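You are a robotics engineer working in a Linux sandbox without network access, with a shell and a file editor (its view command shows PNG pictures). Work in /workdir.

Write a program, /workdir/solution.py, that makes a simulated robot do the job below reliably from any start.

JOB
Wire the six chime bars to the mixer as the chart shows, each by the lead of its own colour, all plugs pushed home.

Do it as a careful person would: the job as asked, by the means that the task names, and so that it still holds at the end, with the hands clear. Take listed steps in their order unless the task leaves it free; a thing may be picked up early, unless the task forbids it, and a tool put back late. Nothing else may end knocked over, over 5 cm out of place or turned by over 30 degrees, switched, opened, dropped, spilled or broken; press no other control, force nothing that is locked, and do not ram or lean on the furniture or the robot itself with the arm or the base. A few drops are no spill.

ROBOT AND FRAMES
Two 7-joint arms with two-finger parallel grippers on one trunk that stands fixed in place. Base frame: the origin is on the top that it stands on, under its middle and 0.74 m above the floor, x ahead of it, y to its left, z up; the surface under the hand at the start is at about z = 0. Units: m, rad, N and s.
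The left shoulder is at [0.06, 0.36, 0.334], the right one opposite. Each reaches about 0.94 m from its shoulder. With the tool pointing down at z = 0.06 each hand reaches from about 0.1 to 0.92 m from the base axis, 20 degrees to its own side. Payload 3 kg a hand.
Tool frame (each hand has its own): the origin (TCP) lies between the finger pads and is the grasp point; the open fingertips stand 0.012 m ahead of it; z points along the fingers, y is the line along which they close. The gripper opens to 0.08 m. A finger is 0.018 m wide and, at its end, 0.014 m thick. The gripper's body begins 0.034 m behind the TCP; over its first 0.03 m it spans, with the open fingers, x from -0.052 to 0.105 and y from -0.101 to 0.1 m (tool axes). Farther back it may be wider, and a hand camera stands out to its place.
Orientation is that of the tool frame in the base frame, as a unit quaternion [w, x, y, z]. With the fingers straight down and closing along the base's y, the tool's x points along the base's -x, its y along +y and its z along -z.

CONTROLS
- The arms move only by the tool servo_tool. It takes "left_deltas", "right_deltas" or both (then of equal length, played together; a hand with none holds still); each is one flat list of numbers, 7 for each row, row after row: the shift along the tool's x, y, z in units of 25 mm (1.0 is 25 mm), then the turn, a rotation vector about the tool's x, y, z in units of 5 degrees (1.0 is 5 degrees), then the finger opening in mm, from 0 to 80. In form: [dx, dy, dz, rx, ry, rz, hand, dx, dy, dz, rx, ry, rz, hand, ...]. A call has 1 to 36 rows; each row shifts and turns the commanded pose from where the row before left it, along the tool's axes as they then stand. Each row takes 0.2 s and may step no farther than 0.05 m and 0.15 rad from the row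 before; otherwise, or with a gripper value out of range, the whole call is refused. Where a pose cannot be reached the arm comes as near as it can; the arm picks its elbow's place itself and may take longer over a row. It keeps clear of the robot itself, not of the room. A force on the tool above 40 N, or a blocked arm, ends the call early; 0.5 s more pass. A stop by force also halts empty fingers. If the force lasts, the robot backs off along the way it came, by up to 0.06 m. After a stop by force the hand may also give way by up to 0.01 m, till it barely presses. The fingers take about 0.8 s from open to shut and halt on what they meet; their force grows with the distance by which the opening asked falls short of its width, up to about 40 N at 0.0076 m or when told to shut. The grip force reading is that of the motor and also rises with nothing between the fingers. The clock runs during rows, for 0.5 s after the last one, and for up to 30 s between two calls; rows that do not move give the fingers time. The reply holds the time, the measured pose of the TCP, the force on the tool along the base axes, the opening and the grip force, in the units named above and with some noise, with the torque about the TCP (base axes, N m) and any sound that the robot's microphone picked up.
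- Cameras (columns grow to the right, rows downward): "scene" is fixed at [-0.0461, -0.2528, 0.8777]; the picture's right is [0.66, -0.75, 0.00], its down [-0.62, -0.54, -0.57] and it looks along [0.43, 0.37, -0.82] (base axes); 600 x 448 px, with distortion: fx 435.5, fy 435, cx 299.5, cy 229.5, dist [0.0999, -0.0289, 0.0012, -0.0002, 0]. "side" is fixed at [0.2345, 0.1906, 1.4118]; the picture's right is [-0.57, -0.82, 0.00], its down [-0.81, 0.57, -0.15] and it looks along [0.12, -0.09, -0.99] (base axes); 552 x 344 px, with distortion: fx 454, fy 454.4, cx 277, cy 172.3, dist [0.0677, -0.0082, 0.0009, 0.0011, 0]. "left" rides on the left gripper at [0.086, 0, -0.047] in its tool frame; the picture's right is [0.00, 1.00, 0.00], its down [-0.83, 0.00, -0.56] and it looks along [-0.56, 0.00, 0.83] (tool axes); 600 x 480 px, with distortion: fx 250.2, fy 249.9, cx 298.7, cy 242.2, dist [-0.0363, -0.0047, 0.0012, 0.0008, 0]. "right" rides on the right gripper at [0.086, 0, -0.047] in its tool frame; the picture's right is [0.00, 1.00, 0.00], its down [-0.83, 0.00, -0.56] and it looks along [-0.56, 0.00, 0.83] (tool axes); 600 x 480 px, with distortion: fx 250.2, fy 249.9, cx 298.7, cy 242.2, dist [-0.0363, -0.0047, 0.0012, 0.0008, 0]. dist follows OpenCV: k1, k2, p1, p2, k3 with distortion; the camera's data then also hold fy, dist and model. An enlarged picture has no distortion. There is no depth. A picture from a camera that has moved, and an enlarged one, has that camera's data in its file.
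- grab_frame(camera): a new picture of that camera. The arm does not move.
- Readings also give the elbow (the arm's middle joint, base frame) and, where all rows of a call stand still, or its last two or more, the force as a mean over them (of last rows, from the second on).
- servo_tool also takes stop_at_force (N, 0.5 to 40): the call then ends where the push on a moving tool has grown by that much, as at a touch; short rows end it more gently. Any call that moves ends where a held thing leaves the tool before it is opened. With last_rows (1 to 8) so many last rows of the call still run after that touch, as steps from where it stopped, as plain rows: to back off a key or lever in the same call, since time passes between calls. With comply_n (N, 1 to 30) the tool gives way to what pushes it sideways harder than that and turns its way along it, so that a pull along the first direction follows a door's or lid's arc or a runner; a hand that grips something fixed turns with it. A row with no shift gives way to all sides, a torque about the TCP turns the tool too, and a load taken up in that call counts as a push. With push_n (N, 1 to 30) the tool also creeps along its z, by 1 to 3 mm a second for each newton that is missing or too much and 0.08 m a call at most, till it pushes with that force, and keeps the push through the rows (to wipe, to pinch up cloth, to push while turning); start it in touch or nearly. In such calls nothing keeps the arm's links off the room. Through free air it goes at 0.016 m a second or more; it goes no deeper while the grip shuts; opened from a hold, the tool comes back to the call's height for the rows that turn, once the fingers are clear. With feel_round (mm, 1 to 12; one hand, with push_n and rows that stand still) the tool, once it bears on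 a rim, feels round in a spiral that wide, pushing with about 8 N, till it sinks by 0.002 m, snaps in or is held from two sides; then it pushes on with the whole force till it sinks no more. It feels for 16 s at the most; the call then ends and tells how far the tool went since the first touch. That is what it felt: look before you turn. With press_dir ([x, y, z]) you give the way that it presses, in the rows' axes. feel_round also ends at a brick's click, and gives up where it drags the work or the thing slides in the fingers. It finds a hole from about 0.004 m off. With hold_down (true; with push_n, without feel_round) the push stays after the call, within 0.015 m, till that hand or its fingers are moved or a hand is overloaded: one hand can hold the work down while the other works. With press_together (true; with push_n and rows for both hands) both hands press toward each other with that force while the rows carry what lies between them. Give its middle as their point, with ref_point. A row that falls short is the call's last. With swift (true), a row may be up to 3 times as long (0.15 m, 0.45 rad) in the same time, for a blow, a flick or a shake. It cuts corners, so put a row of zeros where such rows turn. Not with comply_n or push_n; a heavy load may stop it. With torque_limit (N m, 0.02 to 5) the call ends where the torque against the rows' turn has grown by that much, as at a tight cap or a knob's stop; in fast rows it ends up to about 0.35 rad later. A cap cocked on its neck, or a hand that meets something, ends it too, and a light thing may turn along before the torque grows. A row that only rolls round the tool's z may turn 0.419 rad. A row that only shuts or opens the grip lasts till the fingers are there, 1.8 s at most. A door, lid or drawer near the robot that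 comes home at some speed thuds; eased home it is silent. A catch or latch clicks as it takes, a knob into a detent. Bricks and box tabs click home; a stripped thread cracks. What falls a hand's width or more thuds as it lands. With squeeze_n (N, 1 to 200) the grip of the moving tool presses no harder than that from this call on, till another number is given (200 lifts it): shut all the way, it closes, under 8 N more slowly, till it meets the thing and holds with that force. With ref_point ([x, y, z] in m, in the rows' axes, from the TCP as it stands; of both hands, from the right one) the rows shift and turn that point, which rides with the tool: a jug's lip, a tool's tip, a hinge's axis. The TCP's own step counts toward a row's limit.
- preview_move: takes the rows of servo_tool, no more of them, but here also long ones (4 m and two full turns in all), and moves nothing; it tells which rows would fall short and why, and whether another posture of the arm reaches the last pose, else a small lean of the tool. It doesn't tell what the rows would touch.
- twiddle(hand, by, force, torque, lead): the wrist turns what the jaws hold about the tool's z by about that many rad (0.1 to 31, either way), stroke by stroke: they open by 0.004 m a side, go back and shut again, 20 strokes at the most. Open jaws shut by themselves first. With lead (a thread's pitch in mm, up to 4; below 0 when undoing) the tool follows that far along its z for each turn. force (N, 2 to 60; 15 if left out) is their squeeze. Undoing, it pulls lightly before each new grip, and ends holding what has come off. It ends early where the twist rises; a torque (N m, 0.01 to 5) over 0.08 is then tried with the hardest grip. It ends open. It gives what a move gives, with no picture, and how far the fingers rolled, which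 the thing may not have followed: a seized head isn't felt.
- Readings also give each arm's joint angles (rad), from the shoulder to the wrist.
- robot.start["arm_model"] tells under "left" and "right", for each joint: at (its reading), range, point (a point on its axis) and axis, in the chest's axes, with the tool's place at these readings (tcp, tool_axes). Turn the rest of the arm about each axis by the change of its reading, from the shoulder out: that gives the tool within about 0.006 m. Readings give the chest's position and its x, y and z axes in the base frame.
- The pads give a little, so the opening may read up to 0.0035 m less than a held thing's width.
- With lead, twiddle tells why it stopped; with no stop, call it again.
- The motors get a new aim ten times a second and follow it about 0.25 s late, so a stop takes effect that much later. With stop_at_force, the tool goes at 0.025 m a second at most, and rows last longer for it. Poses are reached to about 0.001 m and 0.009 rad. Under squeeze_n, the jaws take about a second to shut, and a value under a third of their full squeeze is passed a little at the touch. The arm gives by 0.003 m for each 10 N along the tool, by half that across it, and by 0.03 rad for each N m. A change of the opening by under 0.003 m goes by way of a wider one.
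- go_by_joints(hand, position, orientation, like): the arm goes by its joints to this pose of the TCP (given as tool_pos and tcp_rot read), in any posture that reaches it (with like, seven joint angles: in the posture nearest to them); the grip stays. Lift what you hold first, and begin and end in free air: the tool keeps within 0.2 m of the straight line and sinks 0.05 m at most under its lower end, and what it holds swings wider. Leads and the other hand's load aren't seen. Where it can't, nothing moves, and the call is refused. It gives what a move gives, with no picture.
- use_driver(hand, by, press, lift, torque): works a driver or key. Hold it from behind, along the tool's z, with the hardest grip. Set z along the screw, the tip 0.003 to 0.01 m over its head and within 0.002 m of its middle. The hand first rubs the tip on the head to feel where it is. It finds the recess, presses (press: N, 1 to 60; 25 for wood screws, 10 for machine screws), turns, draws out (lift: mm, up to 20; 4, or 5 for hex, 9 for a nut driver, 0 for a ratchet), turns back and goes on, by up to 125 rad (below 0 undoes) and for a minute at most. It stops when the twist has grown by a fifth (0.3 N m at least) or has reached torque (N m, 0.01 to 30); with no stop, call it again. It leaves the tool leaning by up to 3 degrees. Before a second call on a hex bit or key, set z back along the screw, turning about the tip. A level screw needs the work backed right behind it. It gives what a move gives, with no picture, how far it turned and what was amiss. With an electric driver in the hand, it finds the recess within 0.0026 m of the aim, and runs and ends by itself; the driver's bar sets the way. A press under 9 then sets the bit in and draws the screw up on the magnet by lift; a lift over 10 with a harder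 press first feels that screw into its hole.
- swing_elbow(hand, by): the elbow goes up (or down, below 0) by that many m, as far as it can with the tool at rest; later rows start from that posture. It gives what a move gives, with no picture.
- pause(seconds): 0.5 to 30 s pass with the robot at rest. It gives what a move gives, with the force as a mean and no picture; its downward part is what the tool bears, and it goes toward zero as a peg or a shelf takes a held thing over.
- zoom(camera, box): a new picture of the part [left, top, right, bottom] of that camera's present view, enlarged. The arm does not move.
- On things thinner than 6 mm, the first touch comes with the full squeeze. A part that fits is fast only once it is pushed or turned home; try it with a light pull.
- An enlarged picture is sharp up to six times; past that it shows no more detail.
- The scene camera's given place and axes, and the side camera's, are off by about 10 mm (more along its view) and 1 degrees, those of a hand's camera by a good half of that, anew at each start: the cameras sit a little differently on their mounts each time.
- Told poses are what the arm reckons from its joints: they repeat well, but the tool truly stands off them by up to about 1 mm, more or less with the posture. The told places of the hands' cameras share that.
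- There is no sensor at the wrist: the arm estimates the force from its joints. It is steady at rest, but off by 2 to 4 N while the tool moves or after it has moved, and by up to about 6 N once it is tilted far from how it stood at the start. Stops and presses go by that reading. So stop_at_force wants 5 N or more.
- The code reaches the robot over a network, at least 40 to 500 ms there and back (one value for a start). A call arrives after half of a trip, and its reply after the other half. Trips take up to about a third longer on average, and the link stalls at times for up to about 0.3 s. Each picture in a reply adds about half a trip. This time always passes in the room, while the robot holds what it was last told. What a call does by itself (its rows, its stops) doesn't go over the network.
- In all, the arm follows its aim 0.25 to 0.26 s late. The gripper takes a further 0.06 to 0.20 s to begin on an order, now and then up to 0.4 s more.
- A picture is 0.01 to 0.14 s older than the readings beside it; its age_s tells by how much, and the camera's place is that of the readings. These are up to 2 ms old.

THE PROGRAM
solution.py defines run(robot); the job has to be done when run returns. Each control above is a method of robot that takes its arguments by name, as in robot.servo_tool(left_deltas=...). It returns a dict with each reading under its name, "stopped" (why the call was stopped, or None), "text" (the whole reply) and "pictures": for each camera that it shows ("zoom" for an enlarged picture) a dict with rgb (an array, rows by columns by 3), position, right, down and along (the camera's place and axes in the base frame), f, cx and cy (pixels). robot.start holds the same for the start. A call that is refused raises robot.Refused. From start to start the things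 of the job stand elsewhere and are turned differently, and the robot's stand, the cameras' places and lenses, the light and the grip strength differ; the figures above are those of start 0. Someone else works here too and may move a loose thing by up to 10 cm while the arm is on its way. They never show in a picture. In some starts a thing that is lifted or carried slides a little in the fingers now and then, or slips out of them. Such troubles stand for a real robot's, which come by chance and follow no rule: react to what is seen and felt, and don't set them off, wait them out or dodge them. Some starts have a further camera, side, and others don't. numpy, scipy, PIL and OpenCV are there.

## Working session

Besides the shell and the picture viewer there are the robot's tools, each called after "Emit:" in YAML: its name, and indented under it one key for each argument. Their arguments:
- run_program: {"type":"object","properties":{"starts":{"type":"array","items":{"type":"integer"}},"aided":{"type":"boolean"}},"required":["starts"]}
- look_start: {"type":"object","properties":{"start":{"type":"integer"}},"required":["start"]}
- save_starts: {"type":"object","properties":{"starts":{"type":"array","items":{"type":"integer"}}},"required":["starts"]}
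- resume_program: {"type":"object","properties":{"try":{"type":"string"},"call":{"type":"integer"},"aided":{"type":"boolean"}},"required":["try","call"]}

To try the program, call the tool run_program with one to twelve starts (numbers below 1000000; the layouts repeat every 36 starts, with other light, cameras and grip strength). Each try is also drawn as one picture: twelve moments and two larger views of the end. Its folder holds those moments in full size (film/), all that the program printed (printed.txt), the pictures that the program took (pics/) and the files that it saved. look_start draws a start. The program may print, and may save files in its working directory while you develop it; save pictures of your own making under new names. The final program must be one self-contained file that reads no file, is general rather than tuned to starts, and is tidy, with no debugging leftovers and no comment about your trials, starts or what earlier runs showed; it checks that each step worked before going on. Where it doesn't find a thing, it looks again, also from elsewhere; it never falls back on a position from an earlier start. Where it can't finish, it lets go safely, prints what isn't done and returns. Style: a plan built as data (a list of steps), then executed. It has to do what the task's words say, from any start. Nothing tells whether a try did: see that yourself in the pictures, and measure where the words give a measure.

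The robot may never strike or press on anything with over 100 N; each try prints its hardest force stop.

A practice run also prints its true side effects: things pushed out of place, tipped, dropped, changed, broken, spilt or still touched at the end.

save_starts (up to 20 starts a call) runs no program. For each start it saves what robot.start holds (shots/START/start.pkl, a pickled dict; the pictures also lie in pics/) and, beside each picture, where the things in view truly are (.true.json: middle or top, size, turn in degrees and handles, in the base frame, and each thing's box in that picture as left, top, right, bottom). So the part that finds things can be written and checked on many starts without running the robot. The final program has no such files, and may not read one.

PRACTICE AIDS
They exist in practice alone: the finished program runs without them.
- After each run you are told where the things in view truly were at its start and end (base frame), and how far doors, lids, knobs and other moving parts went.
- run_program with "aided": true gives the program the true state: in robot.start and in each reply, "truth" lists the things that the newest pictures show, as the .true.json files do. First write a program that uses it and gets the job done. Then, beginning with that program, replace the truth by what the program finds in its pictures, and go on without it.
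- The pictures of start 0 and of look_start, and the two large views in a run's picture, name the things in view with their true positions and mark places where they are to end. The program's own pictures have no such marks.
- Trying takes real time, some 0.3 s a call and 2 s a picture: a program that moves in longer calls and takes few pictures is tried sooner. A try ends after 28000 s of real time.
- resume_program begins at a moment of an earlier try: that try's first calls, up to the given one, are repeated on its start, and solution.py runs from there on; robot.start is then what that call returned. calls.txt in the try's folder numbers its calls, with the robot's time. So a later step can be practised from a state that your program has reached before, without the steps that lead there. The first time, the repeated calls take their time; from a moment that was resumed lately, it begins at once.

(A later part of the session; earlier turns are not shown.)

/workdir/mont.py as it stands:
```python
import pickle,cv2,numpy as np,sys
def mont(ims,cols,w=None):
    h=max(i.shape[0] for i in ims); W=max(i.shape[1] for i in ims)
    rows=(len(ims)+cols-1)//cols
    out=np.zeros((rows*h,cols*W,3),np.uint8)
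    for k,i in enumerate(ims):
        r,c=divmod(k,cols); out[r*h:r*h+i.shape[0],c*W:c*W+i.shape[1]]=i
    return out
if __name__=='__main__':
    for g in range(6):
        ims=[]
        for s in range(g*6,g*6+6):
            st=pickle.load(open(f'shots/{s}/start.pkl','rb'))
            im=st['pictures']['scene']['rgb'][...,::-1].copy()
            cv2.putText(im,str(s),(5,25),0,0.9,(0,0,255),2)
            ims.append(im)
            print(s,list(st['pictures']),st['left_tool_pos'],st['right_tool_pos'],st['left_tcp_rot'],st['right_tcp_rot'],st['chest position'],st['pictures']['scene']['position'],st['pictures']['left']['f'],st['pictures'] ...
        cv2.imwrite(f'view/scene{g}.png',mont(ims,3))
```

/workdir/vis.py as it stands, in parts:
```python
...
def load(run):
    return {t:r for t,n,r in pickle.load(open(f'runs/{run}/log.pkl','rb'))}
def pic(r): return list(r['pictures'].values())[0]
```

Emit:
run_program:
  starts: [0]
  aided: true

```text
start 0: the program ran to its end; ended at 66 s after 46 calls; force stops 0; side effects: none; picture: runs/006_start0/film.png
truly, at the start (base frame, m): red pickup lead middle [0.438, 0.226, 0.003]; red jack plug middle [0.434, 0.464, 0.007], turned 178.0 degrees; red jack plug middle [0.441, -0.012, 0.007], turned 176.0 degrees; orange pickup lead middle [0.296, 0.224, 0.003]; orange jack plug middle [0.295, 0.462, 0.007], turned 166.0 degrees; orange jack plug middle [0.297, -0.014, 0.007], turned 5.0 degrees; yellow pickup lead middle [0.39, 0.191, 0.003]; yellow jack plug middle [0.388, 0.428, 0.007], turned -179.0 degrees; yellow jack plug middle [0.396, -0.046, 0.007], turned -6.0 degrees; green pickup lead middle [0.369, 0.029, 0.004]; green jack plug middle [0.304, -0.198, 0.007], turned 167.0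 degrees; green jack plug middle [0.42, 0.257, 0.007], turned -2.0 degrees; blue pickup lead middle [0.375, 0.056, 0.004]; blue jack plug middle [0.377, -0.181, 0.007], turned -180.0 degrees; blue jack plug middle [0.365, 0.292, 0.007], turned -2.0 degrees; purple pickup lead middle [0.212, 0.049, 0.003]
truly, at the end (base frame, m): red pickup lead middle [0.438, 0.226, 0.003]; red jack plug middle [0.434, 0.464, 0.007], turned 178.0 degrees; red jack plug middle [0.441, -0.012, 0.007], turned 176.0 degrees; orange pickup lead middle [0.341, 0.212, 0.017]; orange jack plug middle [0.453, 0.35, 0.036], turned -94.0 degrees; orange jack plug middle [0.453, 0.083, 0.036], turned 102.0 degrees; yellow pickup lead middle [0.39, 0.191, 0.003]; yellow jack plug middle [0.388, 0.428, 0.007], turned -179.0 degrees; yellow jack plug middle [0.396, -0.046, 0.007], turned -6.0 degrees; green pickup lead middle [0.369, 0.029, 0.004]; green jack plug middle [0.304, -0.198, 0.007], turned 167.0 degrees; green jack plug middle [0.42, 0.257, 0.007], turned -2.0 degrees; blue pickup lead middle [0.375, 0.056, 0.004]; blue jack plug middle [0.377, -0.181, 0.007], turned -180.0 degrees; blue jack plug middle [0.365, 0.292, 0.007], turned -2.0 degrees; purple pickup lead middle [0.212, 0.049, 0.003]
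1.044, -0.967]
zoom B_s2 real 0.7 clock None stopped None ['zoom']
grab_frame B_pre real 0.9 clock None stopped None ['left']
zoom B_prez real 0.8 clock None stopped None ['zoom']
servo_tool None real 1.8 clock 54.4 stopped None []
   at [0.4059, 0.3503, 0.0421] want [0.4055 0.35   0.042 ] F [-0.6, -0.1, 0.1] w 0.0128 39.8 q [-1.44, -1.136, 1.871, 2.709, 1.646, 1.058, -0.963]
servo_tool None real 8.6 clock 59.7 stopped stopped in row 1 (left hand): it sank and bears again, or is held from two sides; the commanded pose is now the measured one []
clock: 59.7
left_tool_pos: [0.4373, 0.3503, 0.0432]
left_tcp_rot: [-0.007, 0.001, 1.0, -0.003]
left_wrist_force: [-0.7, 0.8, -1.2]
left_mean force: [-6.55, 0.39, 0.76]
left_torque: [-0.04, -0.06, -0.01]
left_grip_width: 0.0128
left_finger_force: 39.9
left_joint angles: [-1.525, -1.152, 1.869, 2.615, 1.593, 1.075, -0.941]
left_elbow: [0.125, 0.0581, 0.441]
right_tool_pos: [0.3001, -0.3994, 0.3015]
right_tcp_rot: [0.002, -0.001, 1.0, -0.001]
right_wrist_force: [0.5, 1.6, 0.3]
right_mean force: [-0.01, 0.75, 0.42]
right_torque: [-0.08, 0.15, 0.13]
right_grip_width: 0.0236
right_finger_force: 0.0
right_joint angles: [-2.419, 1.412, 2.382, 2.906, -0.75, 1.581, 0.56]
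right_elbow: [-0.129, -0.6031, 0.443]
left joints allow a turn about the tool's z of: [2.618, -2.967]
the left tool went since the first touch: [0.0269, -0.0002, 0.0007]
chest position: [0.0001, -0.0001, 0.334]
chest axes: [[1.0, -0.0001, 0.0], [0.0001, 1.0, 0.0], [0.0, 0.0, 1.0]]
heard: snap
stopped in row 1 (left hand): it sank and bears again, or is held from two sides; the commanded pose is now the measured one
zoom B_in real 1.1 clock None stopped None ['zoom']
servo_tool None real 1.1 clock 61.7 stopped None []
   at [0.4373, 0.3503, 0.0432] want [0.4373 0.3503 0.0432] F [0.5, 0.8, -0.8] w 0.0238 0.1 q [-1.525, -1.152, 1.869, 2.615, 1.593, 1.075, -0.941]
servo_tool None real 0.7 clock 63.2 stopped None []
   at [0.4374, 0.3498, 0.1036] want [0.4373 0.3503 0.1032] F [0.4, 0.6, -0.8] w 0.0238 0.1 q [-1.419, -1.117, 1.667, 2.66, 1.421, 1.141, -0.88]
grab_frame B_after real 0.8 clock None stopped None ['left']
servo_tool None real 1.3 clock 65.5 stopped None []
   at [0.3007, 0.4501, 0.3] want [0.3  0.45 0.3 ] F [1.6, 1.4, 0.0] w 0.0238 0.0 q [-1.243, -1.337, 0.778, 2.883, 0.752, 1.522, -1.058]
zoom B_s3 real 1.0 clock None stopped None ['zoom']
[(array([0.4425, 0.35  , 0.036 ]), array([1., 0., 0.])), (array([0.4425, 0.083 , 0.036 ]), array([1., 0., 0.]))]
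```

```bash
cd /workdir; grep -v -E '^(left_|right_|chest|zoom|grab|clock)' runs/006_start0/printed.txt | cut -c1-220; python3 - <<'E'
from vis import *
from mont import mont
L=load('006_start0')
def g(t):
    im=pic(L[t])['rgb'][...,::-1]
    im=im if '_s' in t else cv2.rotate(im,cv2.ROTATE_180)
    im=cv2.resize(im,(450,360)); cv2.putText(im,t,(5,20),0,0.6,(0,0,255),2); return im
cv2.imwrite('view/a.png',mont([g(t) for t in ['A_above','A_down','A_held0','A_s1','A_s2','A_pre','A_prez','A_in','A_after','A_s3','B_s1','B_s2','B_prez','B_in','B_after','B_s3']],4))
E
```

```text
servo_tool None real 1.1 clock 1.9 stopped None []
   at [0.3493, 0.4494, 0.2994] want [0.35 0.45 0.3 ] F [-0.5, 1.3, -1.0] w 0.08 0.1 q [-0.126, -0.787, -0.175, 2.843, -0.136, 1.079, -0.187]
servo_tool None real 1.5 clock 4.1 stopped None []
   at [0.3494, -0.2007, 0.2496] want [ 0.35 -0.2   0.25] F [0.5, 2.2, 0.5] w 0.08 0.0 q [0.38, -0.583, 0.134, 2.859, 0.096, 0.859, 0.431]
[(array([0.295 , 0.4515, 0.007 ]), array([0., 1., 0.])), (array([ 0.297 , -0.0035,  0.007 ]), array([ 0., -1.,  0.]))]
servo_tool None real 2.2 clock 8.3 stopped None []
   at [0.2978, 0.0015, 0.1134] want [0.297  0.0015 0.114 ] F [0.0, 0.6, -0.7] w 0.0295 0.1 q [-0.86, -0.353, 1.953, 2.58, 0.682, 0.536, 2.072]
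servo_tool None real 0.7 clock 9.8 stopped None []
   at [0.2961, 0.0019, 0.034] want [0.297  0.0015 0.034 ] F [-0.2, 1.9, 0.2] w 0.0295 0.0 q [-1.112, -0.607, 2.292, 2.485, 1.134, 0.492, 1.77]
servo_tool None real 0.6 clock 11.3 stopped None []
   at [0.2974, 0.0017, 0.0142] want [0.297  0.0015 0.014 ] F [-1.1, 2.2, -1.1] w 0.0295 0.0 q [-1.166, -0.661, 2.356, 2.454, 1.213, 0.483, 1.712]
servo_tool None real 1.6 clock 13.3 stopped None []
   at [0.2973, 0.0017, 0.0141] want [0.297  0.0015 0.014 ] F [-0.9, 1.7, -0.1] w 0.0126 40.1 q [-1.166, -0.66, 2.358, 2.456, 1.213, 0.482, 1.703]
servo_tool None real 2.2 clock 15.1 stopped None []
   at [0.2966, 0.0014, 0.0741] want [0.297  0.0015 0.074 ] F [-0.9, 1.8, -1.8] w 0.0126 40.3 q [-0.972, -0.513, 2.117, 2.534, 0.958, 0.536, 1.894]
servo_tool None real 7.6 clock 20.0 stopped None []
   at [0.3872, 0.0824, 0.0425] want [0.3875 0.0825 0.042 ] F [-0.5, 1.4, -0.6] w 0.0126 40.0 q [-1.534, -0.66, 2.519, 2.147, 0.745, 0.56, 0.429]
servo_tool None real 1.5 clock 21.3 stopped None []
   at [0.388, 0.0831, 0.0424] want [0.3875 0.0825 0.042 ] F [-0.4, 2.0, -0.5] w 0.0126 39.9 q [-1.536, -0.661, 2.519, 2.143, 0.745, 0.564, 0.429]
servo_tool None real 5.3 clock 25.6 stopped None []
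   at [0.4378, 0.0829, 0.0424] want [0.4435 0.0825 0.042 ] F [-21.2, -5.8, 8.2] w 0.0126 41.0 q [-1.614, -0.733, 2.499, 2.028, 0.742, 0.628, 0.379]
right joints allow a turn about the tool's z of: [1.92, -4.189]
heard: snap
servo_tool None real 1.7 clock 28.5 stopped None []
   at [0.4378, 0.0828, 0.0424] want [0.4378 0.0829 0.0424] F [-0.9, 1.8, -0.7] w 0.0236 0.1 q [-1.613, -0.733, 2.498, 2.028, 0.744, 0.63, 0.377]
servo_tool None real 0.6 clock 30.0 stopped None []
   at [0.4434, 0.0829, 0.1019] want [0.4378 0.0828 0.1024] F [-0.7, 1.9, -0.4] w 0.0236 0.0 q [-1.531, -0.628, 2.381, 2.054, 0.66, 0.71, 0.422]
servo_tool None real 1.6 clock 33.9 stopped None []
   at [0.2998, -0.4001, 0.301] want [ 0.3 -0.4  0.3] F [0.1, 3.1, 0.3] w 0.0236 0.1 q [-2.423, 1.417, 2.379, 2.909, -0.754, 1.58, 0.557]
[(array([0.29340098, 0.4475171 , 0.007     ]), array([0.05704979, 0.99837133, 0.        ])), (array([0.44250428, 0.08270012, 0.036     ]), array([0.99959209, 0.02855977, 0.        ]))]
servo_tool None real 1.8 clock 37.7 stopped None []
   at [0.3038, 0.4449, 0.148] want [0.2931 0.4425 0.114 ] F [0.5, 0.6, -0.5] w 0.0299 0.0 q [-1.321, -1.724, 1.511, 3.033, 1.529, 1.726, 0.037]
servo_tool None real 0.5 clock 38.9 stopped None []
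   at [0.3038, 0.4443, 0.1297] want [0.2931 0.4425 0.034 ] F [1.3, 0.5, -1.2] w 0.0299 0.1 q [-1.316, -1.724, 1.599, 3.033, 1.611, 1.728, 0.08]
servo_tool None real 1.7 clock 42.1 stopped None []
   at [0.2927, 0.4432, 0.014] want [0.2931 0.4425 0.014 ] F [1.1, -0.5, 0.1] w 0.0299 0.1 q [-1.477, -1.307, 2.037, 2.958, 1.984, 1.229, 0.213]
servo_tool None real 1.4 clock 44.1 stopped None []
   at [0.2936, 0.4428, 0.0138] want [0.2931 0.4425 0.014 ] F [0.7, -0.2, 0.5] w 0.0128 40.2 q [-1.475, -1.307, 2.035, 2.957, 1.983, 1.227, 0.215]
servo_tool None real 2.8 clock 46.2 stopped None []
   at [0.2939, 0.443, 0.0749] want [0.2931 0.4425 0.074 ] F [0.4, 1.0, -0.4] w 0.0128 40.0 q [-1.396, -1.056, 1.703, 3.032, 1.639, 1.049, 0.243]
servo_tool None real 8.2 clock 51.2 stopped None []
   at [0.387, 0.3493, 0.0409] want [0.3875 0.35   0.042 ] F [0.5, 0.2, -0.2] w 0.0128 40.5 q [-1.381, -1.126, 1.878, 2.763, 1.681, 1.042, -0.958]
servo_tool None real 2.0 clock 52.5 stopped None []
   at [0.3877, 0.3503, 0.0423] want [0.3875 0.35   0.042 ] F [-0.1, 0.3, 0.0] w 0.0128 40.4 q [-1.382, -1.124, 1.871, 2.763, 1.676, 1.044, -0.967]
servo_tool None real 1.8 clock 54.4 stopped None []
   at [0.4059, 0.3503, 0.0421] want [0.4055 0.35   0.042 ] F [-0.6, -0.1, 0.1] w 0.0128 39.8 q [-1.44, -1.136, 1.871, 2.709, 1.646, 1.058, -0.963]
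servo_tool None real 8.6 clock 59.7 stopped stopped in row 1 (left hand): it sank and bears again, or is held from two sides; the commanded pose is now the measured one []
left joints allow a turn about the tool's z of: [2.618, -2.967]
the left tool went since the first touch: [0.0269, -0.0002, 0.0007]
heard: snap
stopped in row 1 (left hand): it sank and bears again, or is held from two sides; the commanded pose is now the measured one
servo_tool None real 1.1 clock 61.7 stopped None []
   at [0.4373, 0.3503, 0.0432] want [0.4373 0.3503 0.0432] F [0.5, 0.8, -0.8] w 0.0238 0.1 q [-1.525, -1.152, 1.869, 2.615, 1.593, 1.075, -0.941]
servo_tool None real 0.7 clock 63.2 stopped None []
   at [0.4374, 0.3498, 0.1036] want [0.4373 0.3503 0.1032] F [0.4, 0.6, -0.8] w 0.0238 0.1 q [-1.419, -1.117, 1.667, 2.66, 1.421, 1.141, -0.88]
servo_tool None real 1.3 clock 65.5 stopped None []
   at [0.3007, 0.4501, 0.3] want [0.3  0.45 0.3 ] F [1.6, 1.4, 0.0] w 0.0238 0.0 q [-1.243, -1.337, 0.778, 2.883, 0.752, 1.522, -1.058]
[(array([0.4425, 0.35  , 0.036 ]), array([1., 0., 0.])), (array([0.4425, 0.083 , 0.036 ]), array([1., 0., 0.]))]
```

View /workdir/view/a.png

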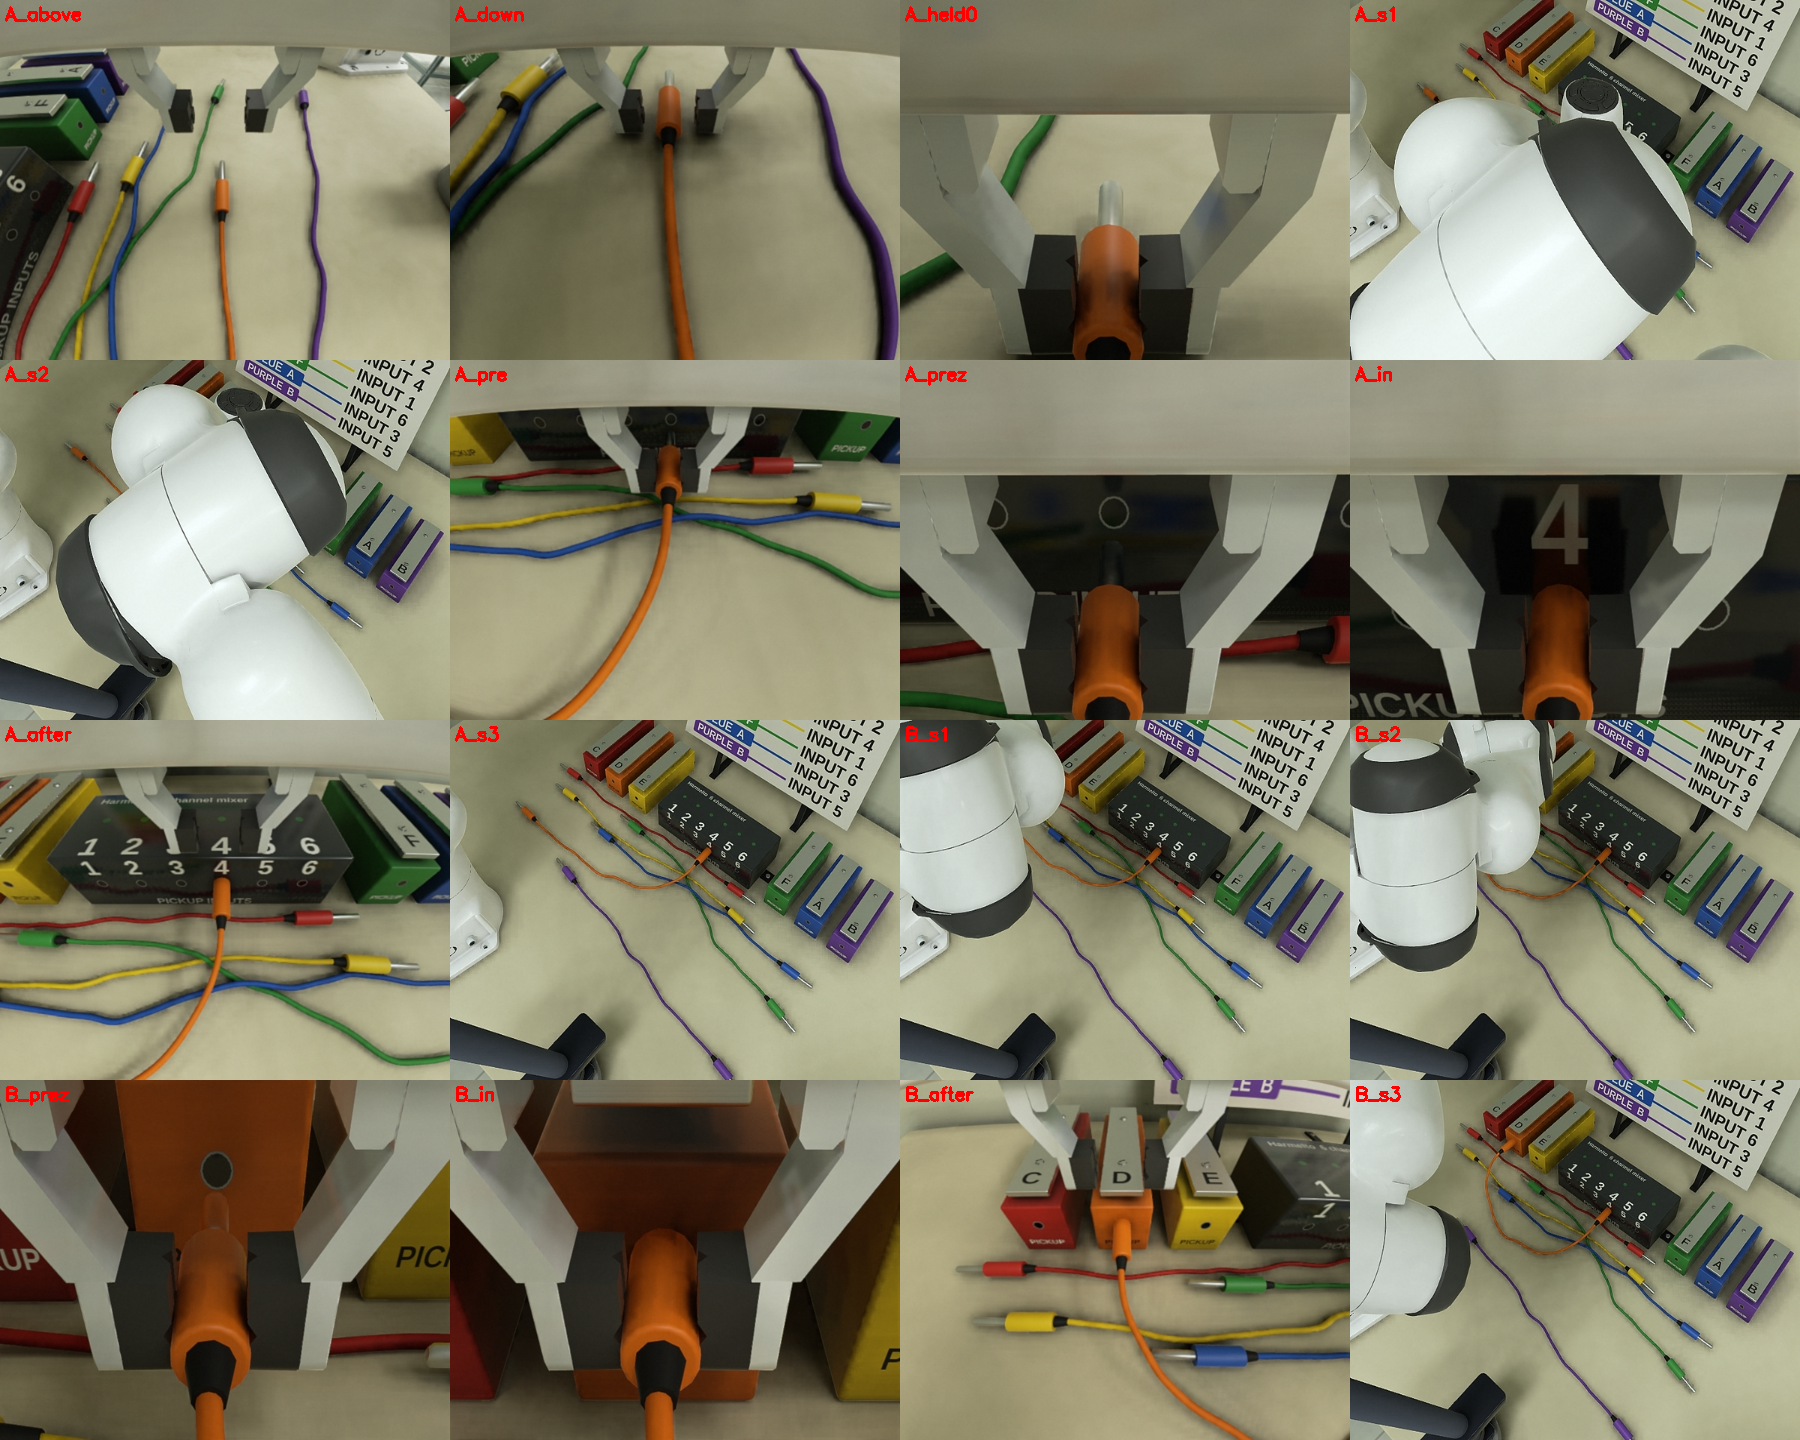

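```bash
cd /workdir; python3 - <<'E'
import pickle,cv2,numpy as np
from mont import mont
ims=[]
for s in range(36):
    st=pickle.load(open(f'shots/{s}/start.pkl','rb'))
    h='left' if st['left_tool_pos'][0]<st['right_tool_pos'][0] else 'right'
    im=cv2.resize(cv2.rotate(st['pictures'][h]['rgb'][...,::-1],cv2.ROTATE_180),(300,240),interpolation=cv2.INTER_AREA)
    cv2.putText(im,str(s),(5,20),0,0.6,(0,0,255),2); ims.append(im)
cv2.imwrite('view/a.png',mont(ims,6))
E
```

```text
(no output)
```

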